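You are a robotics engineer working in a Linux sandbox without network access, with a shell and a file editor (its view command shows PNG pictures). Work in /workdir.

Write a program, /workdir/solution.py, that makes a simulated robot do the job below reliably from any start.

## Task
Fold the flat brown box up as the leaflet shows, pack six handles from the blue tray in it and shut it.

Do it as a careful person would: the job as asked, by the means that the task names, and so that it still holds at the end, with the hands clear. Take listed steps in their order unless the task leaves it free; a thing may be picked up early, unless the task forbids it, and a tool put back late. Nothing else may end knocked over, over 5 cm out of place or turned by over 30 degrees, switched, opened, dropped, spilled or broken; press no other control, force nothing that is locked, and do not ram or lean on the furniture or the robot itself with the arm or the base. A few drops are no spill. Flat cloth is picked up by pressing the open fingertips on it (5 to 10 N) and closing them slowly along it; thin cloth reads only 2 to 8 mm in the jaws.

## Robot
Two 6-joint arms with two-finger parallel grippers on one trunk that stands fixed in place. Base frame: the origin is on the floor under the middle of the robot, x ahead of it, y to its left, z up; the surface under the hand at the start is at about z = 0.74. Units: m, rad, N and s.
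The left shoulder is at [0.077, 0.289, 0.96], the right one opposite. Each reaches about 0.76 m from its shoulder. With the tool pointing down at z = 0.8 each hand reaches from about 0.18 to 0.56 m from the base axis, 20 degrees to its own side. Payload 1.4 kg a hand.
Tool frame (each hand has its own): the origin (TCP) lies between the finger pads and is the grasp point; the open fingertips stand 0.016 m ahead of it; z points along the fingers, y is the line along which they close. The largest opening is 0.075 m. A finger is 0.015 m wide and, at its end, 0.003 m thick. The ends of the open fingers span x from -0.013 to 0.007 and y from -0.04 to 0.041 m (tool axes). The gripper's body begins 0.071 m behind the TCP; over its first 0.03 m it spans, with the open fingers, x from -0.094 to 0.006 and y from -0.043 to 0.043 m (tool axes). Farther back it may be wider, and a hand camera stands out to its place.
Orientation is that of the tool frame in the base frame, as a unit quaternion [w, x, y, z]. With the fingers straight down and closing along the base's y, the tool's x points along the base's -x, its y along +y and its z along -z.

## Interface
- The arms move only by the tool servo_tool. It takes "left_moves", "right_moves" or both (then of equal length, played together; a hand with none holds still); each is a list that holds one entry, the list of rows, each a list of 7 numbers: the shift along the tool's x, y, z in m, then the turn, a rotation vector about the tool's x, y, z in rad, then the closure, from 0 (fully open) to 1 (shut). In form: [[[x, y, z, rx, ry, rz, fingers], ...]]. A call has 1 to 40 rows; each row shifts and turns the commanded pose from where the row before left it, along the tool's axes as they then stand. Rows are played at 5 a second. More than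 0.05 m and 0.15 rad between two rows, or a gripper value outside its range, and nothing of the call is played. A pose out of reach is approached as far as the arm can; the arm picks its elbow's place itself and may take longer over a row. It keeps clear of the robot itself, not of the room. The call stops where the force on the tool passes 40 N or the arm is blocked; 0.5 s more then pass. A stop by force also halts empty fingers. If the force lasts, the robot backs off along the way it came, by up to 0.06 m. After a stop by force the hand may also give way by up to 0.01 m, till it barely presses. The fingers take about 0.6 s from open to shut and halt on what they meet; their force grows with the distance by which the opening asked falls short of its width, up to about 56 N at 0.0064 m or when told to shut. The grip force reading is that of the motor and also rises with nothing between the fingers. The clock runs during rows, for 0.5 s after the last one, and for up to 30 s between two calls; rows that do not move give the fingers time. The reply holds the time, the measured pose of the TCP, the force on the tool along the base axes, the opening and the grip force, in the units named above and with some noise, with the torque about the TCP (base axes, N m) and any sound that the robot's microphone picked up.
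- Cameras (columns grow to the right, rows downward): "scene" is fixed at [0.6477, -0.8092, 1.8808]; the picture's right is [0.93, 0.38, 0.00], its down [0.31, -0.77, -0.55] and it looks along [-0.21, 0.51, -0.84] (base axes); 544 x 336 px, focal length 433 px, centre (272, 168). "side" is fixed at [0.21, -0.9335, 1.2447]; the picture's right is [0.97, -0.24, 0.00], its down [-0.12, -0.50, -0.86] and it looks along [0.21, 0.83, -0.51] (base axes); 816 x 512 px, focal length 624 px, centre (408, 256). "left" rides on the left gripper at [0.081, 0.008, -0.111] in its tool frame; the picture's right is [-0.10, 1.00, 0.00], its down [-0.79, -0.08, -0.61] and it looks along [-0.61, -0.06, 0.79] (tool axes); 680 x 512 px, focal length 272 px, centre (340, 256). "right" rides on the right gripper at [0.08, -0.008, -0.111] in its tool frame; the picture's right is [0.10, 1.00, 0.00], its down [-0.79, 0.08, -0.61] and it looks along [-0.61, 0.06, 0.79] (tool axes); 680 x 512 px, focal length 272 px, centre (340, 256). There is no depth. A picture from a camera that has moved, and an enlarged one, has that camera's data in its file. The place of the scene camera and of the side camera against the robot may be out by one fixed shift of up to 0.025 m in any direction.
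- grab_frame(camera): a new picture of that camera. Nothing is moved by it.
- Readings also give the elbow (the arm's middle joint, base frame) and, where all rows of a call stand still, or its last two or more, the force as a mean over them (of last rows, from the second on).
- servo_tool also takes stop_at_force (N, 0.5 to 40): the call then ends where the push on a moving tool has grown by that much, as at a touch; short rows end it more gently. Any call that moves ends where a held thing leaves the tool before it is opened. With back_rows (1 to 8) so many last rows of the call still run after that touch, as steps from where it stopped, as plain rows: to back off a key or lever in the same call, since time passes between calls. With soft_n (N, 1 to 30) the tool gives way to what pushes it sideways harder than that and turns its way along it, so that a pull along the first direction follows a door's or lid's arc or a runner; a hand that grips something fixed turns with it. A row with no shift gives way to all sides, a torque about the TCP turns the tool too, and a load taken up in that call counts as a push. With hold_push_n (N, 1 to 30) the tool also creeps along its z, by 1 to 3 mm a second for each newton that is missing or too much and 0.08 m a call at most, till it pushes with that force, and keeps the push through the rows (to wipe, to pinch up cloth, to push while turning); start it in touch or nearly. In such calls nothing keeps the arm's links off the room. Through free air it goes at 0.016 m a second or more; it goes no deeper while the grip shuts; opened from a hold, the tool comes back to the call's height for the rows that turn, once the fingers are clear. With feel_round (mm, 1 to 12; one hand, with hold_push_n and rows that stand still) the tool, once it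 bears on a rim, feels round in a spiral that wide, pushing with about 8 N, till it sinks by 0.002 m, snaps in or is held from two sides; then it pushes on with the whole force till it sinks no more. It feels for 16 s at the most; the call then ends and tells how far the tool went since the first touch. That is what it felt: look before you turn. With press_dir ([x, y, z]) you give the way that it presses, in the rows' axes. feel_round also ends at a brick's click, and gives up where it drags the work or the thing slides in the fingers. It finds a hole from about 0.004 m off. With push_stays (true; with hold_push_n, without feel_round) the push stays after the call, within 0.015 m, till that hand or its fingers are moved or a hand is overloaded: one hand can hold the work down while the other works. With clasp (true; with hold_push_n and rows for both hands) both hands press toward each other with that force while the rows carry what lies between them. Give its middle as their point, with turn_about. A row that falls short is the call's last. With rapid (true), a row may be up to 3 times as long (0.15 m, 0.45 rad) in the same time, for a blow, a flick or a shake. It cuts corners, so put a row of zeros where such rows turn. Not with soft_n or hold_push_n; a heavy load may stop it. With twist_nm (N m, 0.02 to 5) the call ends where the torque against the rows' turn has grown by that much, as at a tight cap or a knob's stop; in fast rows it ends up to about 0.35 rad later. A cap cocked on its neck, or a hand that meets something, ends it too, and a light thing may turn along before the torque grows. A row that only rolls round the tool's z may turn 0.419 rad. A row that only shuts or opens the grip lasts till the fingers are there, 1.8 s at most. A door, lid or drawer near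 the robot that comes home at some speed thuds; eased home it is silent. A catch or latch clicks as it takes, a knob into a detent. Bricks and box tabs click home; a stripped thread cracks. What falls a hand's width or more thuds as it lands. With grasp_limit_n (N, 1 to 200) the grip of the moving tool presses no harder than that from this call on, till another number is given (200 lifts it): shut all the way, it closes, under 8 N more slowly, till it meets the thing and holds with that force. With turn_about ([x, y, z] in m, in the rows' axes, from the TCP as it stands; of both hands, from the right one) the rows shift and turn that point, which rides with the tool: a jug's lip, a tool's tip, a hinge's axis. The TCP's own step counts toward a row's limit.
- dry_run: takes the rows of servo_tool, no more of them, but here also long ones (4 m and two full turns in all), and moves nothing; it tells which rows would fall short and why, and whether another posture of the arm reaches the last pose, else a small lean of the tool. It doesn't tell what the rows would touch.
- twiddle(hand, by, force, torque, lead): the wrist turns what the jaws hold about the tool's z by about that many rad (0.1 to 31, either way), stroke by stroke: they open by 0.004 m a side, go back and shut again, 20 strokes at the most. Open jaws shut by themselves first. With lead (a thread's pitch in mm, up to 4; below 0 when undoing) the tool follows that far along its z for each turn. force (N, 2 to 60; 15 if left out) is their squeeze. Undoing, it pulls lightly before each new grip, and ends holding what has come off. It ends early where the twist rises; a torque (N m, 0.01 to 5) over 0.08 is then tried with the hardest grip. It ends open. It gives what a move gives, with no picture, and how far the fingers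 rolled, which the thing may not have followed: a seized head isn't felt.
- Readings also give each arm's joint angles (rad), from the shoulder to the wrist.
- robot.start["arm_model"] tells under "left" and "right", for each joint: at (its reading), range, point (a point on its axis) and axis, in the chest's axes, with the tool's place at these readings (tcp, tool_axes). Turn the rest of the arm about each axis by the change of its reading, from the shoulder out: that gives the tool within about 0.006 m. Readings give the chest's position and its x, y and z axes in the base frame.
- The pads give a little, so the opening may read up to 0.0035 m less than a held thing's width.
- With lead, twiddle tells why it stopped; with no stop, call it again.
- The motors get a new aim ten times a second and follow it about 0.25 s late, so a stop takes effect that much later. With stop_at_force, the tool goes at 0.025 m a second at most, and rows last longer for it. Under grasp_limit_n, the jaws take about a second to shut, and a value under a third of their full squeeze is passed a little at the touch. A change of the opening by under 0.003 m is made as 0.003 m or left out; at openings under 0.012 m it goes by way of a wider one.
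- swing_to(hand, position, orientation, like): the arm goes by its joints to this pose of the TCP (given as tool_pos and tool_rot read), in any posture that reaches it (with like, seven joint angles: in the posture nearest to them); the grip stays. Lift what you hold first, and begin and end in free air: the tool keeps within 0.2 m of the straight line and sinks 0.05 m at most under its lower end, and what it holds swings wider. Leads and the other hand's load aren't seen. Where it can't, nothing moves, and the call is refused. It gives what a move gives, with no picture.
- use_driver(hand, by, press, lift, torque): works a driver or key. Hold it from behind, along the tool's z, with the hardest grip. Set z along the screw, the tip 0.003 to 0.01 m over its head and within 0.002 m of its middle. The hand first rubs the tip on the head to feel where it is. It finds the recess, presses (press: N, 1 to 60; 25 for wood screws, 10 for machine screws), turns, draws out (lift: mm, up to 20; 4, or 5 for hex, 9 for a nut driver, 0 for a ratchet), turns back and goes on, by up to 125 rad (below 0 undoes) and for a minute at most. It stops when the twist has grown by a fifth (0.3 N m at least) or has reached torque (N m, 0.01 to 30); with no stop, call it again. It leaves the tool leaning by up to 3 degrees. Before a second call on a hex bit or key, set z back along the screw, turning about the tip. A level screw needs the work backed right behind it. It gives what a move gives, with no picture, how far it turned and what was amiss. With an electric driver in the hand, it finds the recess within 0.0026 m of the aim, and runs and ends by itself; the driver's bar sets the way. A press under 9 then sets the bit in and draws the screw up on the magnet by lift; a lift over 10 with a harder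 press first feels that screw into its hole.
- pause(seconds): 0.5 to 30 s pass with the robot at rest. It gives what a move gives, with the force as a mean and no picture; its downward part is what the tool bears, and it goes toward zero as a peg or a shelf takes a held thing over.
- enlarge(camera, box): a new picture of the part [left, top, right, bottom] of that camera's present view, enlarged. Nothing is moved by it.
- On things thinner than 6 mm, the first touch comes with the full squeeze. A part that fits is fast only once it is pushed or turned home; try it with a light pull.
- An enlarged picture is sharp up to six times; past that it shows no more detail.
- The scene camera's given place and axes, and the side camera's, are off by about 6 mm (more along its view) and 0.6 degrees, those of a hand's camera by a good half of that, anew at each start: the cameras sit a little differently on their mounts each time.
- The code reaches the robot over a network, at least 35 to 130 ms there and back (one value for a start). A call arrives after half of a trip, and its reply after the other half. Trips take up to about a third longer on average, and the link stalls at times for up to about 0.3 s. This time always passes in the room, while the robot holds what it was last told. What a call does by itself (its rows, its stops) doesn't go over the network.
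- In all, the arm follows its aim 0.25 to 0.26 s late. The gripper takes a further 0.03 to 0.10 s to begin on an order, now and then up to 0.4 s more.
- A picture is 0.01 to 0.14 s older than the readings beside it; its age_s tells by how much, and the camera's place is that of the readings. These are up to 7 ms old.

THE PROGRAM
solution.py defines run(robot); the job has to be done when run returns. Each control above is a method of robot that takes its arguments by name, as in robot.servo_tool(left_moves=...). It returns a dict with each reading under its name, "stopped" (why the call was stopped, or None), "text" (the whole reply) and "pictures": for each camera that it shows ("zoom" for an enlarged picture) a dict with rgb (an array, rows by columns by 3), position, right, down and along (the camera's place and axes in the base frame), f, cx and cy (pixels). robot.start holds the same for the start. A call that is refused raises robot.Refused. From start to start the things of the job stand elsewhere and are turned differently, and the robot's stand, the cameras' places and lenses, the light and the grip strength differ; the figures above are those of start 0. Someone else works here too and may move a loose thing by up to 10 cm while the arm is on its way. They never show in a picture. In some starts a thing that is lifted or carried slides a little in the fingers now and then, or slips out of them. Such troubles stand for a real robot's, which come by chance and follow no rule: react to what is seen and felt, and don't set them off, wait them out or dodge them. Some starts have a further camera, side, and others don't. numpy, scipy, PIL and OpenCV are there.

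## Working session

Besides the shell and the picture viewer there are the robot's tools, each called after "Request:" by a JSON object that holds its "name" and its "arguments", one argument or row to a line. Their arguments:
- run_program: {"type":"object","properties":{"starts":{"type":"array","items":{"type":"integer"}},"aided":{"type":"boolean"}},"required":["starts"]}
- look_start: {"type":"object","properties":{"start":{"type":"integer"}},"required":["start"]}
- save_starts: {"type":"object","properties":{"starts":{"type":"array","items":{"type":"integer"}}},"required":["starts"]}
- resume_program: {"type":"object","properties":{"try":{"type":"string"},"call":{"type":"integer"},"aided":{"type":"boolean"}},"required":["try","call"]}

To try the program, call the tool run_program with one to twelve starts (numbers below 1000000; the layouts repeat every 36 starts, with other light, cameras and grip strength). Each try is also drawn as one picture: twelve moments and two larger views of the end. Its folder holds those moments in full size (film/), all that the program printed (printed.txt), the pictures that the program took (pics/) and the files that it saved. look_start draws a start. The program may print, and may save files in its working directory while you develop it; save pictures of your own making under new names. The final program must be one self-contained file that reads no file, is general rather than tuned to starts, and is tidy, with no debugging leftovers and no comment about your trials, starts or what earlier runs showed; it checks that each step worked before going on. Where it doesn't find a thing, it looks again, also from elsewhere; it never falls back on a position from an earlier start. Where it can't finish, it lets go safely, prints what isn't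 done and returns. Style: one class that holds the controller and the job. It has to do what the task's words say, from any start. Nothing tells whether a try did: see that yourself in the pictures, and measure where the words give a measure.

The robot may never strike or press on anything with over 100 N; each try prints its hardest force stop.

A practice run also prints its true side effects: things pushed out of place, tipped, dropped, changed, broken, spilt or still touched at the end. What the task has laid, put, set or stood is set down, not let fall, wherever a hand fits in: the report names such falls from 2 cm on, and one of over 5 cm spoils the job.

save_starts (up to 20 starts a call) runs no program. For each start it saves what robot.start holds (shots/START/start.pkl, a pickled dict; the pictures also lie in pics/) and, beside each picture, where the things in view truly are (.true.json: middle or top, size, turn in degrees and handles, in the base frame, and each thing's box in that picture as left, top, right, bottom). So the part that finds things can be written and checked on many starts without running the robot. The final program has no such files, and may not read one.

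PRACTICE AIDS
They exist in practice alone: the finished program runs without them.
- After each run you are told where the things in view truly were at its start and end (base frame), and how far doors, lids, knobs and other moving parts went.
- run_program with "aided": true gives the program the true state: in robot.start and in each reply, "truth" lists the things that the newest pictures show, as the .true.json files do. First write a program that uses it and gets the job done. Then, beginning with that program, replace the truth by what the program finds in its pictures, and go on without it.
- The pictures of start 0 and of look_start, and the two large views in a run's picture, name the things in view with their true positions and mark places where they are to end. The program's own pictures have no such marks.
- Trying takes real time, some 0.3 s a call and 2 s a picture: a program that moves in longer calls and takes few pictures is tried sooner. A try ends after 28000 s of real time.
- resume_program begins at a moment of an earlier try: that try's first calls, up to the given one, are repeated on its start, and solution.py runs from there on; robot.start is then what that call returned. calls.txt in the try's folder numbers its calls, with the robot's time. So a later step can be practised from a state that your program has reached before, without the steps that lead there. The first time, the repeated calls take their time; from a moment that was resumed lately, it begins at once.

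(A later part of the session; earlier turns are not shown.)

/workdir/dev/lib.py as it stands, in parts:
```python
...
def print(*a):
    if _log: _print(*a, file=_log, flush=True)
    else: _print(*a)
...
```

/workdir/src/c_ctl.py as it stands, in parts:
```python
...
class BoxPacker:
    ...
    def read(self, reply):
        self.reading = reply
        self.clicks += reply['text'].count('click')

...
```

```bash
cd /workdir; cat src/a_geo.py; cat dev/mock.py; free -m; ps aux --sort=-rss | head -8
```

```text
"""Folds a flat mailer box, packs the six handles from the blue tray into it and shuts it.

Lengths are in metres and hinge angles in degrees, except where a name or a docstring says millimetres.
The box frame has its origin on the table under the middle of the base, u toward the side wall that is
farther from the robot, v toward the front wall and z up.
"""
import collections
import itertools
import re

import cv2
import numpy as np
from scipy.ndimage import map_coordinates
from scipy.spatial.distance import cdist
from scipy.spatial.transform import Rotation

A, inv, norm, rad, deg = np.array, np.linalg.inv, np.linalg.norm, np.radians, np.degrees
TABLE = 0.74
UP = A([0, 0, 1.0])
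NEXT, LAST = A([1, 2, 0]), A([2, 0, 1])


# ---------------------------------------------------------------- geometry

def mm(*values):
    return A(values, float) / 1000


def unit(vector):
    return A(vector, float) / norm(vector)


def cross(a, b):
    a, b = np.asarray(a), np.asarray(b)
    return a.take(NEXT, -1) * b.take(LAST, -1) - a.take(LAST, -1) * b.take(NEXT, -1)


def rot(vector):
    return cv2.Rodrigues(A(vector, float))[0]


def rotvec(R):
    return Rotation.from_matrix(R).as_rotvec()


def pose(point=(0, 0, 0), R=np.eye(3)):
    T = np.eye(4)
    T[:3, :3], T[:3, 3] = R, point
    return T


def move(T, points):
    return A(points) @ T[:3, :3].T + T[:3, 3]


def turn_about(point, vector):
    R = rot(vector)
    return pose(point - R @ point, R)


def axes(z, x):
    z = unit(z)
    x = unit(A(x, float) - np.dot(x, z) * z)
    return np.c_[x, cross(z, x), z]


def raised(T, millimetres):
    return pose(UP * millimetres / 1000) @ T


def difference(T, T0):
    """The shift and the turn that lead from T0 to T, in the axes that both are given in."""
    return np.r_[T[:3, 3] - T0[:3, 3], rotvec(T[:3, :3] @ T0[:3, :3].T)]


def nudged(T, change):
    return pose(T[:3, 3] + change[:3], rot(change[3:]) @ T[:3, :3])


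def place_pose(place):
    return pose([place[0], place[1], TABLE], rot(UP * place[2]))


# ---------------------------------------------------------------- the arms

HANDS = ('left', 'right')
SHOULDER = {'left': A([0.06, 0.3, 0.96]), 'right': A([0.06, -0.3, 0.96])}
UPPER_ARM, FOREARM, FOREARM_BEND = 0.264, 0.2523, 0.2405
WRIST_RANGE = A([1.536, 1.536, 2.059])
LEAST_SLACK = 0.016  # nearer to full stretch, the readings no longer tell where the hand is
STIFFNESS = A([80, 80, 80, 10, 10, 10.0])
MOST_GIVE = (0.1, 0.26)  # a command that lies much farther from the tool (m, rad) counts as a blocked arm
TIP = pose([0, 0, 0.016])
PLATE_CORNER, POST = A([0.178, 0.46, 0.873]), A([0.057, 0.3, 0.972, 0.084])


def forward(hand, q):
    """The TCP's pose for the six joint angles."""
    out, across = A([np.cos(q[0]), np.sin(q[0]), 0]), A([-np.sin(q[0]), np.cos(q[0]), 0])
    way = lambda pitch: np.sin(pitch) * out + np.cos(pitch) * UP
    link = way(q[1] + q[2] + q[3])
    wrist = SHOULDER[hand] + 0.02 * out + UPPER_ARM * way(q[1]) + FOREARM * way(q[1] + q[2] - FOREARM_BEND) + 0.074 * link
    z = np.cos(q[4]) * link + np.sin(q[4]) * across
    x = rot(z * q[5]) @ cross(across, link)
    return pose(wrist + 0.1665 * z + 0.044 * x, np.c_[x, cross(z, x), z])


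def joint_angles(hand, T, offsets=0):
    """The joint angles for one or many poses of the TCP, the room left to the limits and the slack in the arm."""
    x, z = T[..., :3, 0], T[..., :3, 2]
    wrist = T[..., :3, 3] - 0.1665 * z - 0.044 * x - SHOULDER[hand]
    heading = np.arctan2(wrist[..., 1], wrist[..., 0])
    out = np.stack([np.cos(heading), np.sin(heading), 0 * heading], -1)
    dot = lambda a, b: np.sum(a * b, -1)
    pitch = np.arctan2(dot(z, out), z[..., 2]) % (2 * np.pi)
    ahead, above = dot(wrist, out) - 0.02 - 0.074 * np.sin(pitch), wrist[..., 2] - 0.074 * np.cos(pitch)
    span = np.hypot(ahead, above)
    bend = np.arccos(np.clip((span ** 2 - UPPER_ARM ** 2 - FOREARM ** 2) / (2 * UPPER_ARM * FOREARM), -1, 1))
    lift = np.arctan2(ahead, above) - np.arctan2(FOREARM * np.sin(bend), UPPER_ARM + FOREARM * np.cos(bend))
    level = np.cos(pitch)[..., None] * out - np.sin(pitch)[..., None] * UP
    q = np.stack([heading, lift, bend + FOREARM_BEND, pitch - lift - bend - FOREARM_BEND,
                  np.arcsin(np.clip(dot(z, cross(UP, out)), -1, 1)), np.arctan2(dot(cross(level, x), z), dot(level, x))], -1) - offsets
    slack = UPPER_ARM + FOREARM - span
    return q, np.minimum.reduce([(WRIST_RANGE - abs(q[..., 3:])).min(-1), 3.05 - q[..., 2], 8 * slack - 0.03]), slack


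def posture(hand, T):
    """The joint angles for a pose of the TCP, with the joints' places and the Jacobian there."""
    q, room, slack = joint_angles(hand, T)
    out, across = A([np.cos(q[0]), np.sin(q[0]), 0]), A([-np.sin(q[0]), np.cos(q[0]), 0])
    way = lambda pitch: np.sin(pitch) * out + np.cos(pitch) * UP
    shoulder, link = SHOULDER[hand] + 0.02 * out, way(q[1:4].sum())
    wrist = move(T, [-0.044, 0, -0.1665])
    joints = A([SHOULDER[hand], shoulder, shoulder + UPPER_ARM * way(q[1]), wrist - 0.074 * link, wrist, wrist])
    shafts = A([UP, across, across, across, cross(link, across), T[:3, 2]])
    return dict(q=q, J=np.c_[cross(shafts, T[:3, 3] - joints), shafts].T, joints=joints, room=float(room), slack=slack)


def eased(hand, T, slack=LEAST_SLACK, room=0.07):
    """The pose, leant about the TCP as far as the arm needs to reach it."""
    for _ in range(40):
        arm = posture(hand, T)
        beyond = arm['q'][3:] - np.clip(arm['q'][3:], room - WRIST_RANGE, WRIST_RANGE - room)
        if arm['slack'] > slack and not beyond.any():
            break
        T = turn_about(T[:3, 3], -rad(1.5) * arm['J'][3:] @ np.r_[0, arm['slack'] <= slack, 0, np.sign(beyond)]) @ T
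    return T


# An arm's errors: the offsets of its six joint readings, and a shift of the whole arm.
JOINT_OFFSET = rad([0, -1.7, 2.3, 0, 0, 0])
JOINT_SPREAD = rad([0.5, 0.5, 0.5, 2.5, 2.5, 2.5])
SAG, SAG_LEVER = A([0, 0.09, -0.03, 0.09, 0.09, 0]), A([0, 0.33, 0.2, 0.03, 0, 0])
FINGER_SET = pose(mm(-1.1, -0.3, 0.7))


def sag(T, J):
    """How far each joint bends under the hand's weight, beyond what is usual."""
    weight = np.r_[-UP, cross(UP, T[:3, :3] @ [-0.04, 0, -0.1])]
    return SAG * (J.T @ weight - SAG_LEVER)


def true_tool(hand, reading, errors):
    """Where the TCP is when it is read at this pose."""
    arm = posture(hand, reading)
    return pose(errors[6:]) @ forward(hand, arm['q'] + errors[:6] + sag(reading, arm['J'])) @ FINGER_SET


HAND_BALLS = A([
    (0, 0, 8, 7), (-4, 0, -8, 11), (-14, 0, -2, 6), (-22, 0, -14, 8), (-8, 0, -28, 17), (-32, 0, -32, 11),
    (-12, 0, -50, 25), (-45, 0, -50, 22),
    (-78, 0, -52, 17), (-12, 25, -75, 20), (-12, -25, -75, 20), (-45, 25, -75, 20), (-45, -25, -75, 20),
    (-78, 25, -78, 20), (-78, -25, -78, 20), (-44, 0, -110, 34), (-44, 0, -145, 34), (-44, 0, -178, 34),
    (20, 0, -118, 10), (50, 0, -115, 10), (80, 0, -111, 20)]) / 1000
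ARM_MARGIN = np.repeat(mm(-3, 4, -5, 12), (15, 3, 3, 13))[:, None] * [0, 0, 0, 1]
BODY_MARGIN = np.repeat(mm(-5, 2, -15, -9, -18, -5), (7, 8, 3, 2, 1, 3))[:, None] * [0, 0, 0, 1]


def arm_balls(hand, T):
    """Balls (x, y, z, radius) that cover the hand and its arm."""
    arm = posture(hand, T)
    _, shoulder, elbow, knuckle, wrist, _ = arm['joints']
    shaft, back = arm['J'][3:, 4], cross(unit(knuckle - elbow), arm['J'][3:, 3])
    balls = [[*(wrist + 0.05 * shaft), 0.035], [*(knuckle + 0.045 * shaft + 0.02 * unit(wrist - knuckle)), 0.03],
             [*knuckle, 0.04]]
    balls += [[*(elbow + (knuckle - elbow) * t + back * 0.058 * (1 - t)), 0.035] for t in np.linspace(0, 0.85, 6)]
    balls += [[*(shoulder + (elbow - shoulder) * t), 0.042] for t in np.linspace(0.4, 1, 4)]
    return np.vstack([np.c_[move(T, HAND_BALLS[:, :3]), HAND_BALLS[:, 3]], balls])


def clearance(balls, others):
    balls, others = balls.reshape(-1, 4), others.reshape(-1, 4)
    return float(((cdist(balls[:, :3], others[:, :3]) - others[:, 3]).min(1, initial=1) - balls[:, 3]).min())


def arm_clearance(balls, others):
    """How far two arms stay from where the robot would stop them."""
    return clearance(balls + ARM_MARGIN, others + ARM_MARGIN)


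def body_clearance(balls):
    """How far an arm stays from the plate and the post that it stands on."""
    hand = abs(balls[..., :24, :] + BODY_MARGIN)
    beyond = hand[..., :3] - PLATE_CORNER
    plate = norm(np.maximum(beyond, 0), axis=-1) + np.minimum(beyond.max(-1), 0) - hand[..., 3]
    post = np.hypot(norm(hand[..., :2] - POST[:2], axis=-1), np.maximum(hand[..., 2] - POST[2], 0)) - POST[3] - hand[..., 3]
    return float(min(plate.min(), post.min()))


def give(arm, force, lever):
    """How far the joints' commands lead while the hand pushes at a lever from the TCP, and the share that is allowed."""
    lead = arm['J'].T @ np.r_[force, cross(lever, force)] / STIFFNESS
    way = arm['J'] @ lead
    share = 1 / max(1, norm(way[:3]) / MOST_GIVE[0], norm(way[3:]) / MOST_GIVE[1])
    return lead * share, share
import sys,os,pickle,time
os.chdir('/tmp'); exec(''.join(open('/workdir/src/'+f).read() for f in ('a_geo.py','b_vis.py','c_ctl.py','d_job.py')))
log=print
L=pickle.load(open('/workdir/dev/lay.pkl','rb'))
class Fake:
    class Refused(Exception): pass
    def __init__(s,i): s.start=pickle.load(open('/workdir/shots/%d/start.pkl'%i,'rb')); s.r=dict(s.start,stopped=None,text=''); s.n=s.rows=s.pics=0; s.low=2.2
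    def servo_tool(s,**k):
        s.n+=1
        for h in HANDS:
            for row in k.get(h+'_moves',[[]])[0]:
                w,x,y,z=s.r[h+'_tool_rot']; T=pose(s.r[h+'_tool_pos'],Rotation.from_quat([x,y,z,w]).as_matrix())@pose(row[:3],rot(row[3:6])); s.rows+=1
                assert norm(row[:3])<=.05 and norm(row[3:6])<=.15
                r=posture(h,T)['room']
                if r<-0.1: s.bad=min(getattr(s,'bad',0),r)
                s.r[h+'_tool_pos']=T[:3,3]; s.r[h+'_tool_rot']=np.roll(Rotation.from_matrix(T[:3,:3]).as_quat(),1); s.r[h+'_finger_gap']=max(s.low,75*(1-row[6]))/1000
        return dict(s.r,text='click' if k.get('grasp_limit_n')==200 else '')
    def pause(s,**k): return dict(s.r)
    def grab_frame(s,camera): s.pics+=1; return s.start
class Mock(BoxPacker):
    def note(s,tag,hand=None,*w):
        if getattr(s.robot,'bad',0): print('   OUT',s.step,tag,round(s.robot.bad,2)); s.robot.bad=0
        if tag=='choose':
            r,f=float(w[1].split()[1]),min(float(w[1].split()[3]),float((w[1].split()+[0,99])[5])-12)
            if r<0.14 or f<-4 or V and any(k in s.step for k in sys.argv[2].split(',')): print('  ',s.step,hand,*w)
        elif tag in('arrange','tight','lost'): print('  ',s.step,tag,*w)
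        elif tag=='plan' and w[-1][0]<0.2: print('  ',*w)
    def repeat(s,f,t,done,hinges,step,*a): s.step=step.__name__+' '+str(a[0] if a and isinstance(a[0],str) else ''); super().repeat(f,t,done,hinges,step,*a)
    def pin(s,*a):
        try: super().pin(*a)
        except Lost: pass
    def nip_side(s,name,reach): super().nip_side(name,reach); s.angles[name]=14
    def picture(s,hand):
        if hand not in s.mount: s.mount[hand]=inv(pose(s.robot.start[hand+'_tool_pos'],Rotation.from_quat(np.roll(s.robot.start[hand+'_tool_rot'],-1)).as_matrix()))@camera_pose(s.robot.start['pictures'][hand]); s.wood[hand]=wood_colour(colours(s.robot.start['pictures'][hand])); VIEW[hand]=super().picture(hand)
        s.robot.pics+=1; return dict(VIEW[hand],tool=s.measured(hand))
    def interpret(s,views,place,hinges,reaches):
        state=np.r_[np.zeros(6*len(views)),s.state]
        if s.step=='cal': state[-3:]=s.l['place']
        return dict(state=state,cover=s.cover,angles=s.angles,share=.9,good=100,score=1,hinges=hinges)
    def survey(s):
        super().survey()
        l=s.l; P=MAP[...,:2].astype(np.float32); free=np.ones(MAP.shape[:2],np.uint8); cell=lambda Q: np.int32(((Q[:,:2]-MAP[0,0,:2])/MAP_STEP)[:,::-1])
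        cv2.fillConvexPoly(free,cell(l['tray']),0); free[(MAP[...,0]>l['xmax']+0.012)&(MAP[...,1]<0.02)]=0; free[MAP[...,1]<-0.62]=0
        s.table_edge=max([.23]+[e for e in (.275,.325,.37) if e<l['place'][0]-0.123]); s.free=(cv2.distanceTransform(free,2,5)-cv2.distanceTransform(1-free,2,5))*MAP_STEP
    def pack_handle(s,h,slot):
        s.robot.low=26; super().pack_handle(h,slot); s.robot.low=2.2
        H[:]=[g for g in H if norm(g[:2]-h[:2])>.005]+[np.r_[move(s.B,mm(*slot,17)),s.state[-1]]]
find_handles=lambda view,C: list(H)
V=len(sys.argv)>2
for i in eval(sys.argv[1]):
    VIEW={}; r=Fake(i); d=Mock(r); d.l=L[i]; d.step='cal'; H=[np.r_[h[:3],rad(h[3]%180-90)] for h in L[i]['H']]; print(i,np.round(L[i]['place']*[1000,1000,57.3]))
    t=time.time(); exec(os.environ.get('DO','d.begin(); d.fold(); d.pack(); r.low=2; d.shut(); d.clear()')); print('   calls',r.n,'rows',r.rows,'pics',r.pics,'%.0f s'%(time.time()-t),flush=True)
               total        used        free      shared  buff/cache   available
Mem:            3984         374        3225          13         624        3609
Swap:              0           0           0
USER       PID %CPU %MEM    VSZ   RSS TTY      STAT START   TIME COMMAND
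root         1  0.4  0.3  65856 13552 ?        S<Ll Dec25   4:59 /process_api --firecracker-init --addr 0.0.0.0:2024 --max-ws-buffer-size 32768 --block-local-connections --log-vsock-port 5002 --control-vsock-port 5001 --listen-vsock-port 2024 --tcp-readiness-only --auth-required
agent    19295  0.0  0.1   7112  4184 ?        R    15:35   0:00 ps aux --sort=-rss
agent      440  0.0  0.0   6360  3864 ?        Ss   Dec25   0:04 bash /dev/fd/3
agent    19289  0.0  0.0   6360  3680 ?        S    15:35   0:00 bash /dev/fd/3
agent    19296  0.0  0.0   7696  3268 ?        S    15:35   0:00 head -8
agent    19290  0.0  0.0   6100  3128 ?        S    15:35   0:00 bash /dev/fd/3
```

```bash
cd /workdir; cat > dev/mem.py <<'EOF'
import resource,sys,os
src=open('/workdir/dev/mock.py').read()
src=src.replace("find_handles=lambda","""
def wrap(name):
    f=getattr(Mock,name)
    def g(s,*a,**k):
        m0=resource.getrusage(0).ru_maxrss; t=time.process_time()
        try: return f(s,*a,**k)
        finally:
            m1=resource.getrusage(0).ru_maxrss; CPU[name]+=time.process_time()-t
            if m1>m0+3000: print('      mem',name,s.step,m0//1024,'->',m1//1024)
    setattr(Mock,name,g)
CPU=collections.Counter()
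for n in 'arrange survey choose_both rate travel picture plan_handle inspect carry'.split(): wrap(n)
print('base',resource.getrusage(0).ru_maxrss//1024)
find_handles=lambda""")
exec(src); print({k:round(v) for k,v in CPU.items()})
EOF
(OMP_NUM_THREADS=1 timeout 400 python3 dev/mem.py "[2]" > /tmp/m2.txt 2>&1 &) ; OMP_NUM_THREADS=1 timeout 400 python3 dev/mem.py "[11]" > /tmp/m11.txt 2>&1; sleep 3; cat /tmp/m2.txt /tmp/m11.txt; tail -3 runs/115_start38/log.txt; tail -3 runs/115_start47/log.txt
```

```text
base 90
11 [ 354. -103.    3.]
      mem picture cal 91 -> 104
      mem inspect cal 90 -> 104
      mem picture calibrate left 104 -> 113
      mem arrange fold_side near side 113 -> 126
   fold_side far side arrange [ 354. -103.    3.] [ 350. -190.    4.]
      mem arrange fold_side far side 126 -> 434
      mem arrange fold_ear near front ear 434 -> 438
   roll_front  arrange [ 350. -190.    4.] [ 360. -110.  -24.]
   fold_wing far wing right (((107, -200), -1, 30), 0, 151) room 0.26 free -5 apart 29 share 1.00
   fold_wing near wing right (((-107, -200), -1, 30), 20, 157) room 0.25 free -15 apart 33 share 1.00
   fold_wing near wing tight right -1
   fold_flap  right (((0, -284), -1, 78), 0, 100) room 0.07 free 4 apart 79 share 1.00
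   calls 457 rows 3126 pics 102 73 s
{'travel': 3, 'picture': 0, 'inspect': 0, 'survey': 1, 'arrange': 34, 'rate': 30, 'choose_both': 22, 'carry': 0, 'plan_handle': 1}
off     r #218 far back ear [44 -83 72|45 -58 72] F -1 0 0 gap 25.4 g 0 box 400 -198 3 t0 fbe=92
-- ck 218 real 1379
   survey  0.325
   choose right (0, 1, 0) room 0.39 free 47
off     r #96 nipped [17 -2 49|90 -2 65] F 2 -0 -2 gap 74.9 g 0 box 389 -188 4 t0 fs=16
-- ck 96 real 525
```

```bash
cd /workdir; cat src/b_vis.py; cat src/x_dev.py
```

```text
# ---------------------------------------------------------------- the blank

CARD = 0.0028


def blank_panels():
    """The panels of the blank: parent, a point of the crease, the way out from it, outline (mm)."""
    both = lambda half: half + [(-u, v) for u, v in half[::-1]]
    table = {
        'base': (None, (0, 0), 0, both([(86.5, -76.5), (86.5, 76.5)])),
        'front': ('base', (0, 76.5), 90, both([(88, 76.5), (88, 124.7)])),
        'rim': ('front', (0, 124.7), 90, both([(83.3, 124.7), (83, 131.5)])),
        'inner': ('rim', (0, 131.5), 90, both([(83, 131.5), (80.3, 176.5)])),
        'back': ('base', (0, -76.5), -90, both([(86.5, -124.7), (86.5, -76.5)])),
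        'lid': ('back', (0, -124.7), -90, both([(82, -267), (82, -124.7)])),
        'flap': ('lid', (0, -267), -90, both([(64.7, -305), (77, -267)])),
    }
    for name, k in (('far', 1), ('near', -1)):
        flip = lambda points: [(k * u, v) for u, v in points][::k]
        table[name + ' side'] = ('base', (k * 86.5, 0), 90 - 90 * k,
                                 flip([(86.5, -73.1), (134.4, -73.1), (134.4, 73.1), (86.5, 73.1)]))
        table[name + ' front ear'] = (name + ' side', (k * 110, 73.1), 90,
                                      flip([(89.5, 73.1), (132, 73.1), (132, 113), (122, 132), (89.5, 132)]))
        table[name + ' back ear'] = (name + ' side', (k * 110, -73.1), -90,
                                     flip([(89.5, -127), (122, -127), (132, -107), (132, -73.1), (89.5, -73.1)]))
        table[name + ' wing'] = ('lid', (k * 82, -200), 90 - 90 * k,
                                 flip([(82, -258), (121.3, -243), (121.3, -173), (113, -156), (105, -143),
                                       (95, -133), (82, -127.5)]))
    panels = {}
    for name, (parent, point, way, outline) in table.items():
        corners = np.c_[A(outline) / 1000, np.full(len(outline), CARD / 2)]
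        panels[name] = dict(parent=parent, point=A([point[0] / 1000, point[1] / 1000, CARD / 2]), way=rad(way),
                            axis=cross(rot(UP * rad(way))[:, 0], UP), corners=corners,
                            chain=(panels[parent]['chain'] + [name]) if parent else [])
    return panels


PANELS = blank_panels()
NAMES = list(PANELS)
HINGES = NAMES[1:]
# How far each kind of panel may be folded, and the step in which it is searched.
SWINGS = dict(side=(0, 112, 2), ear=(-12, 115, 3), wing=(-12, 115, 3), flap=(-24, 115, 3), front=(0, 98, 2), rim=(0, 100, 3),
              inner=(-5, 112, 3), back=(0, 100, 2), lid=(-10, 135, 1.5))
# The rim's and the inner wall's angles on their way from flat to doubled over.
CURLS = ((0, 0), (9, 7), (30, 15), (57, 32), (70, 65), (82, 98))


def edge_samples(step=0.005):
    """Points along every panel's outline and along the slots: place, direction, panel, kind."""
    rows = []
    for k, (name, panel) in enumerate(PANELS.items()):
        creases = [p for n, p in PANELS.items() if p['parent'] and name in (n, p['parent'])]
        lines = [(a, b, None) for a, b in zip(panel['corners'], np.roll(panel['corners'], -1, 0))]
        if name == 'base':
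            lines += [(A([u, 0.0698, CARD]), A([u + 0.034, 0.0698, CARD]), SLOT) for u in (-0.064, 0.030)]
        for a, b, kind in lines:
            length = norm(b - a)
            folded = any(max(norm(cross(q - p['point'], p['axis'])) for q in (a, b)) < 0.001
                         for p in creases)
            count = int(length / step)
            for t in (np.arange(count) + 0.5) / max(count, 1):
                point = a + (b - a) * t
                if name == 'inner' and point[1] > 0.176 and 0.03 < abs(point[0]) < 0.064:
                    point = point + [0, 0.0025, 0]
                rows.append([*point, *(b - a) / length, k, kind or (CREASE if folded else CUT)])
    rows = A(rows)
    return rows[:, :3], rows[:, 3:6], rows[:, 6].astype(int), rows[:, 7].astype(int)


CREASE, CUT, SLOT = range(3)
EDGE_POINT, EDGE_WAY, EDGE_PANEL, EDGE_KIND = edge_samples()


def face_samples(name, step=0.014):
    """Points spread over a panel's face."""
    corners = PANELS[name]['corners'][:, :2]
    grid = itertools.product(*[np.arange(low + step / 2, high, step) for low, high in zip(corners.min(0), corners.max(0))])
    return A([(u, v, CARD / 2) for u, v in grid if cv2.pointPolygonTest(np.float32(corners), (u, v), False) > 0]).reshape(-1, 3)


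PANEL_POINTS = {name: np.vstack([EDGE_POINT[EDGE_PANEL == k], face_samples(name)]) for k, name in enumerate(NAMES)}


def carried_by(hinge):
    return [k for k, name in enumerate(NAMES) if hinge in PANELS[name]['chain']]


def panel_poses(B, angles):
    """For each panel, the map from the flat blank to where it is now."""
    poses = {'base': B}
    for name in HINGES:
        panel = PANELS[name]
        poses[name] = poses[panel['parent']] @ turn_about(panel['point'], panel['axis'] * rad(angles[name]))
    return poses


def behind(lengths, angles, short, roll):
    """Where a leaning fingertip backs a row of panels, this far short of their end (mm, in the first crease's frame)."""
    way = lambda angle: A([np.cos(rad(angle)), np.sin(rad(angle))])
    totals = np.cumsum(angles)
    end = [0, 1.4] + way(totals) @ lengths
    return end - short * way(max(totals[-1], 100 + roll)) + 1.4 * way(totals[-1] - 90)


CORNERS = A([np.pad(panel['corners'], ((0, 7 - len(panel['corners'])), (0, 0)), 'edge') for panel in PANELS.values()])
INWARD = cross(UP, np.roll(CORNERS, -1, 1) - CORNERS)


def card_hits(poses, eye, points):
    """For each panel, how far along the ray from eye to each point it is met (1 is at the point)."""
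    origin, rays = (eye - poses[:, None, :3, 3]) @ poses[:, :3, :3], (points - eye) @ poses[:, :3, :3]
    t = (CARD / 2 - origin[..., 2]) / (rays[..., 2] + 1e-12)
    inside = INWARD @ (origin + rays * t[..., None]).transpose(0, 2, 1) >= np.sum(CORNERS * INWARD, 2, keepdims=True)
    return np.where(inside.all(1) & (t > 0), t, np.inf)


# ---------------------------------------------------------------- the pictures

def colours(picture):
    """Adds the colour planes that the searches use."""
    rgb = cv2.GaussianBlur(picture['rgb'].astype(np.float32), (0, 0), 0.8)
    red, green, blue = rgb[..., 0], rgb[..., 1], rgb[..., 2]
    orange = (red - blue > 0.64 * red + 2) & (green < 0.63 * red)
    brown = (red - blue > 0.2 * red + 3) & (green > blue) & ~orange
    hue = (green - (red + blue) / 2) / np.maximum(red - blue, 8) - np.maximum(red - 150, 0) / 1600
    return dict(picture, hue=hue, light=np.log(rgb.mean(2) + 6), brown=brown,
                orange=orange, blue=blue - red > 0.3 * blue + 5, warmth=(red - blue) / (red + 1))


def wood_colour(view):
    """The table's hue, warmth and light in a picture that shows a good deal of it; card is yellower and paler."""
    hue = cv2.GaussianBlur(view['hue'], (0, 0), 2)
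    lit = cv2.erode(np.uint8(view['brown'] & (view['warmth'] > 0.36)), np.ones((11, 11))) > 0
    counts, steps = np.histogram(hue[lit], 50, (-0.25, 0.25))
    first = np.argmax(counts > min(1500, counts.max() / 4))
    wood = lit & (abs(hue - steps[first + counts[first:first + 5].argmax()] - 0.005) < 0.025)
    return [float(np.median(view[plane][wood])) for plane in ('hue', 'warmth', 'light')]


def prepare(view, wood, mount, gap):
    """Adds how much each pixel looks like card (1) or like what lies behind it (-1), and what may hide the card."""
    black = (view['warmth'] < wood[1] - 0.2) & (view['light'] < wood[2] - 0.35) & ~view['blue']
    lit = np.clip((view['light'] - wood[2] + 1.5) / 0.6, 0, 1)
    hidden = cv2.morphologyEx(np.uint8(black & (lit > 0.1)), cv2.MORPH_OPEN, np.ones((5, 5)))
    for k in (1, -1):
        cv2.fillConvexPoly(hidden, cv2.convexHull(np.int32(pixels(view, mount, (FINGER + [0, gap / 2, 0]) * [1, k, 1]))), 1)
    other = cv2.dilate(hidden | (view['orange'] & (lit > 0.8)), np.ones((5, 5)))
    card = lit * np.clip(np.minimum((view['hue'] - wood[0]) / 0.04 - 1, (view['warmth'] - wood[1] + 0.2) / 0.05), -1.2, 1.2)
    shrunk = lambda plane: cv2.resize(plane, None, fx=0.25, fy=0.25, interpolation=cv2.INTER_AREA)
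    grip = np.clip((view['warmth'] - wood[1] - 0.07) / 0.07, -1, 1) * np.where(view['orange'], lit, lit ** 3)
    return dict(view, card=card, other=other, handle=np.where(hidden > 0, 0, grip), coarse=np.clip(1.5 * shrunk(card), -1, 1) * shrunk(1 - other))


def pixels(view, C, points):
    local = (A(points) - C[:3, 3]) @ C[:3, :3]
    return local[..., :2] / np.maximum(local[..., 2:], 1e-3) * view['f'] + [view['cx'], view['cy']]


def sample(plane, uv, outside=None):
    """A plane's values at pixel places; beyond its border, the nearest ones or a given value."""
    border = dict(borderMode=cv2.BORDER_REPLICATE) if outside is None else dict(borderValue=outside)
    if not uv.size:
        return np.zeros(uv.shape[:-1])
    places = np.float32(np.clip(uv, -1e4, 1e4) - 0.5).reshape(-1, uv.shape[-2], 2)
    return cv2.remap(plane.view(np.uint8) if plane.dtype == bool else plane, places, None, cv2.INTER_LINEAR, **border).reshape(uv.shape[:-1])


def silhouette(view, C, B, angles):
    """Which pixels of the coarse picture the box covers."""
    poses = inv(C) @ A(list(panel_poses(B, angles).values()))
    local = CORNERS @ poses[:, :3, :3].transpose(0, 2, 1) + poses[:, None, :3, 3]
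    mask = np.zeros(view['coarse'].shape, np.uint8)
    for corners in local[local[..., 2].max(1) > 0.02]:
        if corners[:, 2].min() < 0.02:
            corners = np.linspace(corners, np.roll(corners, -1, 0), 12, axis=1).reshape(-1, 3)
            corners = corners[corners[:, 2] > 0.02]
        uv = corners[:, :2] / corners[:, 2:] * view['f'] + [view['cx'], view['cy']]
        cv2.fillConvexPoly(mask, np.int32(uv * 2 - 4), 1, shift=3)
    return mask > 0


def visible_edges(view, C, B, angles, only=None):
    """The card's edges that this camera should see: outlines against the table, and cut edges before card."""
    poses = A(list(panel_poses(B, angles).values()))
    index = np.arange(len(EDGE_KIND)) if only is None else np.flatnonzero(np.isin(EDGE_PANEL, only))
    T = poses[EDGE_PANEL[index]]
    point = np.einsum('nij,nj->ni', T[:, :3, :3], EDGE_POINT[index]) + T[:, :3, 3]
    way, normal = np.einsum('nij,nj->ni', T[:, :3, :3], EDGE_WAY[index]), T[:, :3, 2]
    eye = C[:3, 3]
    ray = point - eye
    across = cross(way, ray)
    across /= norm(across, axis=1, keepdims=True)
    across *= np.sign(np.sum(across * cross(way, normal), 1) + 1e-12)[:, None]
    rim = point + normal * (CARD / 2 * np.sign(np.sum(normal * across, 1)))[:, None]
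    distance = norm(ray, axis=1)
    hidden = card_hits(poses, eye, point)
    hidden[EDGE_PANEL[index], np.arange(len(index))] = np.inf
    seen = (hidden.min(0) > 1 - 0.004 / distance) & (ray @ C[:3, 2] > 0.04)
    beyond = np.minimum(*[card_hits(poses, eye, rim + across * gap).min(0) for gap in (0.0012, 0.004)])
    kind = EDGE_KIND[index]
    outline = np.isinf(beyond) & (kind != SLOT)
    before_card = (kind == SLOT) | (np.isfinite(beyond) & ((beyond - 1) * distance > np.where(kind == CUT, 0.008, 0.02)))
    point = np.where((outline | (kind == CREASE))[:, None], rim, point)
    uv = pixels(view, C, point)
    along = pixels(view, C, point + way * 1e-4) - uv
    along /= norm(along, axis=1, keepdims=True) + 1e-12
    out = np.c_[-along[:, 1], along[:, 0]]
    out *= np.sign(np.sum(out * (pixels(view, C, point + across * 1e-4) - uv), 1))[:, None]
    keep = seen & (outline | before_card) & (sample(view['other'], uv, 1) == 0)
    found = dict(point=point, uv=uv, along=along, out=out, outline=outline, panel=EDGE_PANEL[index])
    crowd = np.maximum(1 - cdist(uv[keep], uv[keep]) / 7, 0).sum(1)
    return dict({key: value[keep] for key, value in found.items()}, worth=1 / crowd), poses


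def edge_response(view, edges, reach):
    """How much like the expected edge the picture looks across each one; 1 is a clear edge."""
    offsets = np.arange(-reach - 4, reach + 4.01, 0.5)
    if not len(edges['uv']):
        return offsets[8:-8], np.zeros((0, len(offsets) - 16))
    line = edges['uv'][:, None] + offsets[None, :, None] * edges['out'][:, None]
    band = line[None] + A([-2.0, 0, 2.0])[:, None, None, None] * edges['along'][None, :, None]
    card, light = sample(view['card'], band).mean(0), sample(view['light'], band).mean(0)
    run = lambda plane, kernel: cv2.filter2D(plane, -1, A([kernel], np.float32), borderType=cv2.BORDER_REPLICATE)
    step = run(card, np.r_[np.ones(4), 0, -np.ones(4)] / 4)
    dark = np.minimum(run(light, np.r_[np.ones(4) / 4, np.zeros(2), -np.ones(5) / 5, np.zeros(6)]),
                      run(light, np.r_[np.zeros(6), -np.ones(5) / 5, np.zeros(2), np.ones(4) / 4])) / 0.10
    shade = abs(run(light, np.r_[np.ones(4), 0, -np.ones(4)] / 4)) / 0.25
    response = np.where(edges['outline'][:, None], np.maximum(step, np.minimum(shade, 0.55)), np.maximum(dark, np.minimum(shade, 0.9)))
    response[sample(view['other'], line, 1) > 0] = 0
    return offsets[8:-8], response[:, 8:-8]


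def edge_score(view, C, B, angles, only, reach):
    """Edges found where a state of the box puts them count for it, missing ones against."""
    edges, _ = visible_edges(view, C, B, angles, only)
    offsets, response = edge_response(view, edges, reach)
    best = (np.clip(response, 0, 1) * (1 - 0.3 * (offsets / reach) ** 2)).max(1)
    return float(np.sum((best - 0.45) * edges['worth']))


def area_score(view, C, B, angles):
    """Card seen where a state of the box puts it counts for it, and all else that is seen there against."""
    return 0.05 * float(view['coarse'][silhouette(view, C, B, angles)].sum())


def scan_hinges(shots, B, angles, hinges):
    """Turns each hinge through its range and keeps the angle that the pictures (view and camera) speak for most."""
    for name in hinges:
        now, swing = angles[name], np.arange(*SWINGS[name.split()[-1]])
        tries = [angles] + [dict(angles, **{name: angle}) for angle in swing]
        if name == 'front' and 'rim' in hinges:
            tries += [dict(angles, front=front, rim=rim, inner=inner) for front in swing[::3] for rim, inner in CURLS]
        if name == 'back':
            coarse = [dict(angles, back=back, lid=lid) for back in range(0, 95, 10) for lid in range(0, 135, 10)]
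            tries += [dict(angles, back=angle, lid=angles['lid'] + now - angle) for angle in swing]
            tries += sorted(coarse, key=lambda tried: -sum(area_score(*shot, B, tried) for shot in shots))[:5]
        angles = max(tries, key=lambda tried: sum(area_score(*shot, B, tried) + edge_score(*shot, B, tried, carried_by(name), 3)
                                                  for shot in shots) - min(abs(tried[name] - now) / 5, 4))
    return angles


def scan_places(shots, card, about):
    """The few places on the table at which these points of card fall on most card in the pictures."""
    places = A(list(itertools.product(np.arange(0.26, 0.66, 0.012), np.arange(-0.48, 0.12, 0.012), [0])), float)
    rated = []
    for turn in about + rad(np.arange(-42, 43, 6)):
        points = places[:, None] + move(place_pose([0, 0, turn]), card[::len(card) // 160 + 1])
        scores = sum(sample(view['coarse'], pixels(view, C, points) / 4, 0).sum(1) for view, C in shots)
        rated += [(scores[k], places[k] + [0, 0, turn]) for k in np.argsort(-scores)[:30]]
    best = []
    for _, place in sorted(rated, key=lambda entry: -entry[0]):
        if len(best) < 3 and all(norm((place - other) * [1, 1, 0.12]) > 0.028 for other in best):
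            best.append(place)
    return best


def fit_box(views, cameras, state, cover, angles, free, reaches):
    """Fits the state and the hinges (free gives their spreads in degrees) to the pictures.

    The state ends with the box's place; cameras gives the cameras' poses for a state.
    """
    count = len(state)
    prior = np.r_[state, rad([angles[name] for name in HINGES])]
    known = np.diag(np.r_[np.zeros(count), rad([free[name] for name in HINGES]) ** -2.0])
    known[:count, :count] = inv(cover)
    x, start = prior.copy(), cameras(state)
    swings = A([[difference(*pair) / 1e-5 for pair in zip(cameras(state + step), start)] for step in np.eye(count)[:-3] * 1e-5])
    for reach in reaches:
        rows = [edge_rows(view, C, swings[:, k], place_pose(x[count - 3:count]), angles, reach)
                for k, (view, C) in enumerate(zip(views, cameras(x[:count])))]
        J, miss, strength, worth, outline = (np.concatenate(part) for part in zip(*rows))
        trust = (strength > 0.5) * worth * np.where(outline, 1, 0.3) / max(1.5, reach / 2) ** 2
        change = np.zeros(len(x))
        for _ in range(5):
            weight = trust / (1 + ((miss - J @ change) / max(0.8, reach / 4)) ** 2)
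            information = J.T @ (J * weight[:, None]) + known
            change = np.linalg.solve(information, J.T @ (weight * miss) + known @ (prior - x))
        x += change
        angles = dict(zip(HINGES, deg(x[count:])))
    good = float(worth @ ((strength > 0.5) & (abs(miss - J @ change) < 1.5)))
    return dict(state=x[:count], cover=inv(information)[:count, :count], angles=angles, good=good, share=good / (worth.sum() + 1))


def edge_rows(view, C, swings, B, angles, reach):
    """For each edge in view: how it moves with the state and the hinges, its miss, its clearness, its worth and its kind."""
    edges, poses = visible_edges(view, C, B, angles)
    P = edges['point']
    pull = np.stack([np.sum((pixels(view, C, P + e) - edges['uv']) * edges['out'], 1) / 1e-5 for e in np.eye(3) * 1e-5], 1)
    motions = [-swing[:3] - cross(swing[3:], P - C[:3, 3]) for swing in swings]
    motions += [A([1.0, 0, 0]), A([0, 1.0, 0]), cross(UP, P - B[:3, 3])]
    for name, T in zip(HINGES, poses[1:]):
        moved = np.isin(edges['panel'], carried_by(name))
        motions.append(cross(T[:3, :3] @ PANELS[name]['axis'], P - move(T, PANELS[name]['point'])) * moved[:, None])
    J = np.stack([np.sum(pull * motion, 1) for motion in motions], 1)
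    return J, *edge_misses(view, edges, reach), edges['worth'], edges['outline']


def edge_misses(view, edges, reach):
    """How far across itself each edge lies from the likeliest edge in the picture, and how clear that one is."""
    offsets, response = edge_response(view, edges, reach)
    rows, last = np.arange(len(response)), len(offsets) - 2
    j = np.clip((np.minimum(response, 1.0) + 0.1 * response - 0.2 * abs(offsets) / reach).argmax(1), 1, last)
    for _ in range(3):
        j = np.clip(j + (response[rows, j + 1] > response[rows, j]) - (response[rows, j - 1] > response[rows, j]), 1, last)
    a, b, c = response[rows, j - 1], response[rows, j], response[rows, j + 1]
    return offsets[j] + np.clip(0.25 * (a - c) / np.minimum(a - 2 * b + c, -1e-6), -0.5, 0.5), b


HANDLE_HEIGHT = TABLE + 0.017
HANDLE = A([(x, y * k, z) for along, girth in ((17, 14), (21, 9)) for y in (along,) for k in (1, -1)
            for x, z in girth * A([(np.cos(a), np.sin(a)) for a in rad(np.arange(22.5, 360, 45))]) * 1.1])[:, [1, 0, 2]] / 1000


def find_handles(view, C):
    """The handles in a picture, as x, y, z and heading; each is fitted to the largest orange patch that is left."""
    def covered(handle):
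        outline = cv2.convexHull(np.int32(pixels(view, C, move(pose(handle[:3], rot(UP * handle[3])), HANDLE)) * 8 - 4))
        return cv2.fillConvexPoly(np.zeros((2 * half, 2 * half), np.uint8), outline - 8 * A([u - half, v - half], np.int32), 1, shift=3) > 0

    def climb(handle):
        score = lambda tried: window[covered(tried)].sum()
        for size in (8, 4, 4, 2, 2, 1, 1, 0.5):
            for way in (mm(1, 0, 0, 0), mm(0, 1, 0, 0), A([0, 0, 0, 0.05])):
                handle = max((handle + k * size * way for k in (0, 1, -1)), key=score)
        return score(handle), handle

    half, found = 110, []
    left = cv2.copyMakeBorder(np.float32(view['handle']), *[half] * 4, cv2.BORDER_CONSTANT, value=0)
    for _ in range(14):
        depth = cv2.distanceTransform(cv2.morphologyEx(np.uint8(left > 0.5), cv2.MORPH_CLOSE, np.ones((3, 3))), cv2.DIST_L2, 3)
        v, u = A(np.unravel_index(depth.argmax(), depth.shape)) - half
        if depth.max() < 4:
            break
        window, ray = left[v:v + 2 * half, u:u + 2 * half], C[:3, :3] @ [u - view['cx'], v - view['cy'], view['f']]
        centre = C[:3, 3] + ray * (HANDLE_HEIGHT - C[2, 3]) / min(ray[2], -1)
        score, handle = max((climb(np.r_[centre, heading]) for heading in rad([-60, -15, 30, 75])), key=lambda tried: tried[0])
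        inside = covered(handle)
        if score > 0.4 * inside.sum() > 80:
            found.append(handle)
        window[cv2.dilate(np.uint8(inside), np.ones((3, 3))) > 0] = 0
        cv2.circle(window, (half, half), int(depth.max()), 0, -1)
    return found


FINGER = A([[6.3, 23.3, -60], [6.3, 23.4, -50], [6.3, 15.6, -31], [6.3, 7.5, -12], [6.3, 2.6, 15.3], [6.3, 0, 15.3],
            [-5.7, 0, 15.3], [-23.4, 0, -8], [-42.9, 0, -38]]) / 1000


def fit_mount(view, mount, gap):
    """Corrects the camera's place on the hand by the outline of the open fingers."""
    points, ways = [], []
    for k in (1, -1):
        corners = (FINGER + [0, gap / 2, 0]) * [1, k, 1]
        for a, b, count in zip(corners, corners[1:], (1, 5, 5, 8, 2, 4, 6, 6)):
            points += [a + (b - a) * t for t in (np.arange(count) + 0.5) / count]
            ways += [unit(b - a) * k] * count
    points, ways = A(points), A(ways)
    light = cv2.GaussianBlur(view['rgb'].max(2).astype(np.float32), (0, 0), 0.6)
    shifted = lambda x: pose(mount[:3, 3] + x[:3], mount[:3, :3] @ rot(x[3:]))
    spread, x = np.r_[[0.003] * 3, [0.0045] * 3], np.zeros(6)
    for reach in (20, 14, 10, 6, 4, 3, 3):
        uv = pixels(view, shifted(x), points)
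        along = pixels(view, shifted(x), points + ways * 1e-4) - uv
        out = np.c_[-along[:, 1], along[:, 0]] / norm(along, axis=1, keepdims=True)
        offsets = np.arange(-reach, reach + 0.01, 0.25)
        across = lambda shift: sample(light, uv[:, None] + (offsets + shift)[None, :, None] * out[:, None])
        response = across(1) - across(-1)
        miss, clear = offsets[response.argmax(1)], response.max(1) > 12
        J = np.stack([np.sum((pixels(view, shifted(x + e), points) - uv) * out, 1) / 1e-5 for e in np.eye(6) * 1e-5], 1)
        change = np.zeros(6)
        for _ in range(5):
            weight = clear / 0.36 / (1 + ((miss - J @ change) / max(0.4, reach / 6)) ** 2)
            change = np.linalg.solve(J.T @ (J * weight[:, None]) + np.diag(spread ** -2.0), J.T @ (weight * miss) - x / spread ** 2)
        x += change
    return shifted(x)


def camera_pose(picture):
    return pose(picture['position'], np.c_[picture['right'], picture['down'], picture['along']])



import os, pickle, builtins, time, traceback
np.set_printoptions(precision=4, suppress=True, linewidth=200)
_log = open('log.txt', 'w')
def log(*a): builtins.print(*a, file=_log, flush=True)
TN = {'front wall':'front','wall top':'rim','inner wall':'inner','back wall':'back','lid':'lid','lid flap':'flap','left side':'far side','right side':'near side','left front ear':'far front ear','right front ear':'near front ear','left back ear':'far back ear','right back ear':'near back ear','left lid wing':'far wing','right lid wing':'near wing'}
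NT = {v: k for k, v in TN.items()}
short = lambda k: ''.join(w[0] for w in k.split()) if ' ' in k else k
class Spy:
    def __init__(s, robot): s.r = robot; s.start = robot.start; s.Refused = robot.Refused; s.things = {}; s.handles = []; s.fresh = set(); s.n = 0; s.take(robot.start)
    def take(s, r):
        for t in r.get('truth') or []: s.things[t['name'].replace('flat brown box', 'B').strip()] = t
        fresh = {t['name'].replace('flat brown box', 'B').strip() for t in r.get('truth') or []}
        if 'B lid' in fresh and 'B back wall' not in fresh and 'B' in s.things and s.things['B']['tilt'] < 2:
            p = move(inv(place_pose(s.place())), s.things['B lid']['pivot'])
            s.things['B back wall'] = dict(now=round(float(deg(np.arctan2(p[2] - 0.0012, -p[1] - 0.0765))), 1))
        if fresh: s.fresh = fresh
        if r.get('truth'): s.handles = [t for t in r['truth'] if t['name'] == 'handle']
        odd = [l for l in r.get('text','').split('\n') if not l.startswith(('left_','right_','clock','chest')) and 'joints allow' not in l and 'stops so far' not in l and l.strip()]
        if odd and 'left_tool_pos' in r and s.n: log('   NOTE', s.n, ' | '.join(odd)[:170])
        return r
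    def __getattr__(s, name):
        def call(**kw):
            r = getattr(s.r, name)(**kw); s.n += 1
            return s.take(r)
        return call
    def angles(s): return {n: s.things.get('B '+k, {}).get('now', 0.) for k, n in TN.items()}
    def place(s): b = s.things['B']; return A([b['centre'][0], b['centre'][1], rad(b['yaw'] % 360 - 180)])
def ck_time(p):
    n = re.search(r'ck_(\d+)', p).group(1)
    return [float(l.split()[1]) for l in open(os.path.dirname(p) + '/calls.txt') if l.split()[0] == n][0]
class Dev(BoxPacker):
    shots = (); quiet = (); cam = 'scene'; size = 0.35; dump = True
    def __init__(s, robot):
        spy = Spy(robot); resumed = spy.start.get('clock', 1) > 0
        if 'left_tool_pos' not in spy.start: spy.start = spy.pause(seconds=0.5)
        super().__init__(spy); s.cams = {}; s.shown = {}; s.resumed = resumed; s.t0 = time.time()
        if resumed:
            path = min(open('/workdir/dev/resume.txt').read().split(), key=lambda p: abs(ck_time(p) - spy.start['clock'])); d = pickle.load(open(path, 'rb')); spy.things = d.pop('things') | spy.things; spy.n += d.pop('n')
            for k, v in d.items(): setattr(s, k, v)
            if 'wood' not in d:
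                import glob; s.calibrated = set(HANDS)
                for p in sorted(glob.glob(os.path.dirname(path) + '/look_*.pkl'))[:5]:
                    e = pickle.load(open(p, 'rb')); s.wood.setdefault(e['hand'], wood_colour(colours(dict(rgb=cv2.imdecode(e['png'], 1)))))
    KEEP = 'wood calibrated empty askew loose clicks holder command width trim local angles mount state cover grasp extra free table_edge'.split()
    def save(s):
        pickle.dump({k: getattr(s, k) for k in s.KEEP if hasattr(s, k)} | dict(things=s.robot.things, n=s.robot.n), open('ck_%d.pkl' % s.robot.n, 'wb'))
        log('-- ck', s.robot.n, 'real %.0f' % (time.time() - s.t0))
    def see(s, P=(0, 0, 20), size=None, cam=None):
        size, cam = size or s.size, cam or s.cam
        if cam not in s.cams: s.cams[cam] = s.robot.start.get('pictures', {}).get(cam) or s.robot.grab_frame(camera=cam)['pictures'][cam]
        c = s.cams[cam]; P = move(s.B, A(P) / 1000); u, v = pixels(c, camera_pose(c), P); w = size * c['f'] / ((P - c['position']) @ c['along']) / 2
        H, W = c['rgb'].shape[:2]; hh = w * H / W; u = np.clip(u, w, W - w); v = np.clip(v, hh, H - hh)
        s.robot.enlarge(camera=cam, box=[int(b) for b in (u - w, v - hh, u + w, v + hh)])
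    def note(s, tag, hand=None, *words):
        if tag == 'save': return s.save()
        if tag == 'seen': return s.seen(*words)
        if tag == 'survey': cv2.imwrite("map_%d.png" % s.robot.n, np.uint8(np.clip(128 + s.free[::-1, ::-1] * 3000, 0, 255) * (s.free[::-1, ::-1] > 0)))
        if tag in s.quiet: return
        if tag == 'choose' or hand not in HANDS: return log('  ', tag, hand or '', *words)
        if tag in s.shots: s.see(s.tip(hand)[:3, 3] * 1000)
        T = s.tip(hand); w = s.gap(hand); e = T[:3, 1] * w / 2; p = T[:3, 3] * 1000; r = lambda v: ' '.join('%.0f' % a for a in v)
        F = s.B[:3, :3].T @ A(s.reading[hand + '_wrist_force'])
        log('%-7s' % tag, hand[0], '#%d' % s.robot.n, *words, '[%s|%s]' % (r(p - e), r(p + e)) if w > 1 else '[%s]' % r(p), 'F', r(F), 'gap %.1f g %.0f' % (w, s.reading[hand + '_grasp_force']) if w > 1 else '',
            s.truth() if tag in s.shots or tag == 'off' else '')
    def truth(s):
        if 'B' not in s.robot.things: return ''
        p = s.robot.place(); now = s.robot.angles(); old, s.shown = s.shown, {k: v if abs(v - s.shown.get(k, 0)) > 1.5 else s.shown.get(k, 0) for k, v in now.items()}
        return 'box %.0f %.0f %.0f t%.0f ' % (p[0] * 1000, p[1] * 1000, deg(p[2]), s.robot.things['B']['tilt']) + ' '.join('%s=%.0f' % (short(k), v) for k, v in now.items() if abs(v - old.get(k, 0)) > 1.5)
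    def seen(s, views, hinges, f):
        T = s.robot.angles() if 'B' in s.robot.things else None; a = f['angles']; moved = (f['state'][-3:] - s.state[-3:]) * [1000, 1000, 57.3]
        if s.dump: pickle.dump(dict(kind='seen', views=[dict({k: v[k] for k in 'position right down along f cx cy hand tool'.split()}, png=cv2.imencode('.png', v['rgb'])[1], gap=v['gap']) for v in views], hinges=hinges,
                    mount=s.mount, wood=s.wood, state=s.state, cover=s.cover, angles=s.angles, things=s.robot.things, fresh=s.robot.fresh, handles=s.robot.handles, result={k: f[k] for k in 'state angles share good'.split()}), open('see_%04d.pkl' % s.robot.n, 'wb'))
        e = (f['state'][-3:] - s.robot.place()) * [1000, 1000, 57.3] if T else np.zeros(3); old, s.err = getattr(s, 'err', e), e
        wrong = ['%s %.0f(%.0f)' % (short(k), a[k], T[k]) for k in HINGES if T and 'B ' + NT[k] in s.robot.fresh and abs(a[k] - T[k]) > 7 and k not in ('rim', 'inner')]
        if wrong or f['share'] < 0.6 or f['good'] < 45 or norm(moved[:2]) > 12 or norm((e - old)[:2]) > 5 or abs(e[2]) > 2.5 or len(views) > 1:
            log('   seen #%d' % s.robot.n, views[-1]['hand'][0], 'sh %.2f good %.0f' % (f['share'], f['good']), 'moved %.0f %.0f %.0f' % tuple(moved), 'err %.0f %.0f %.1f' % tuple(e), *wrong, '|', *['%s %.0f' % (short(k), a[k]) for k in hinges])
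    def picture(s, hand): return dict(super().picture(hand), gap=s.gap(hand) / 1000)
def guard(f):
    def run(robot):
        try: f(robot)
        except Unfinished as e: log('UNFINISHED', e)
        except Exception: log(traceback.format_exc())
    return run
```

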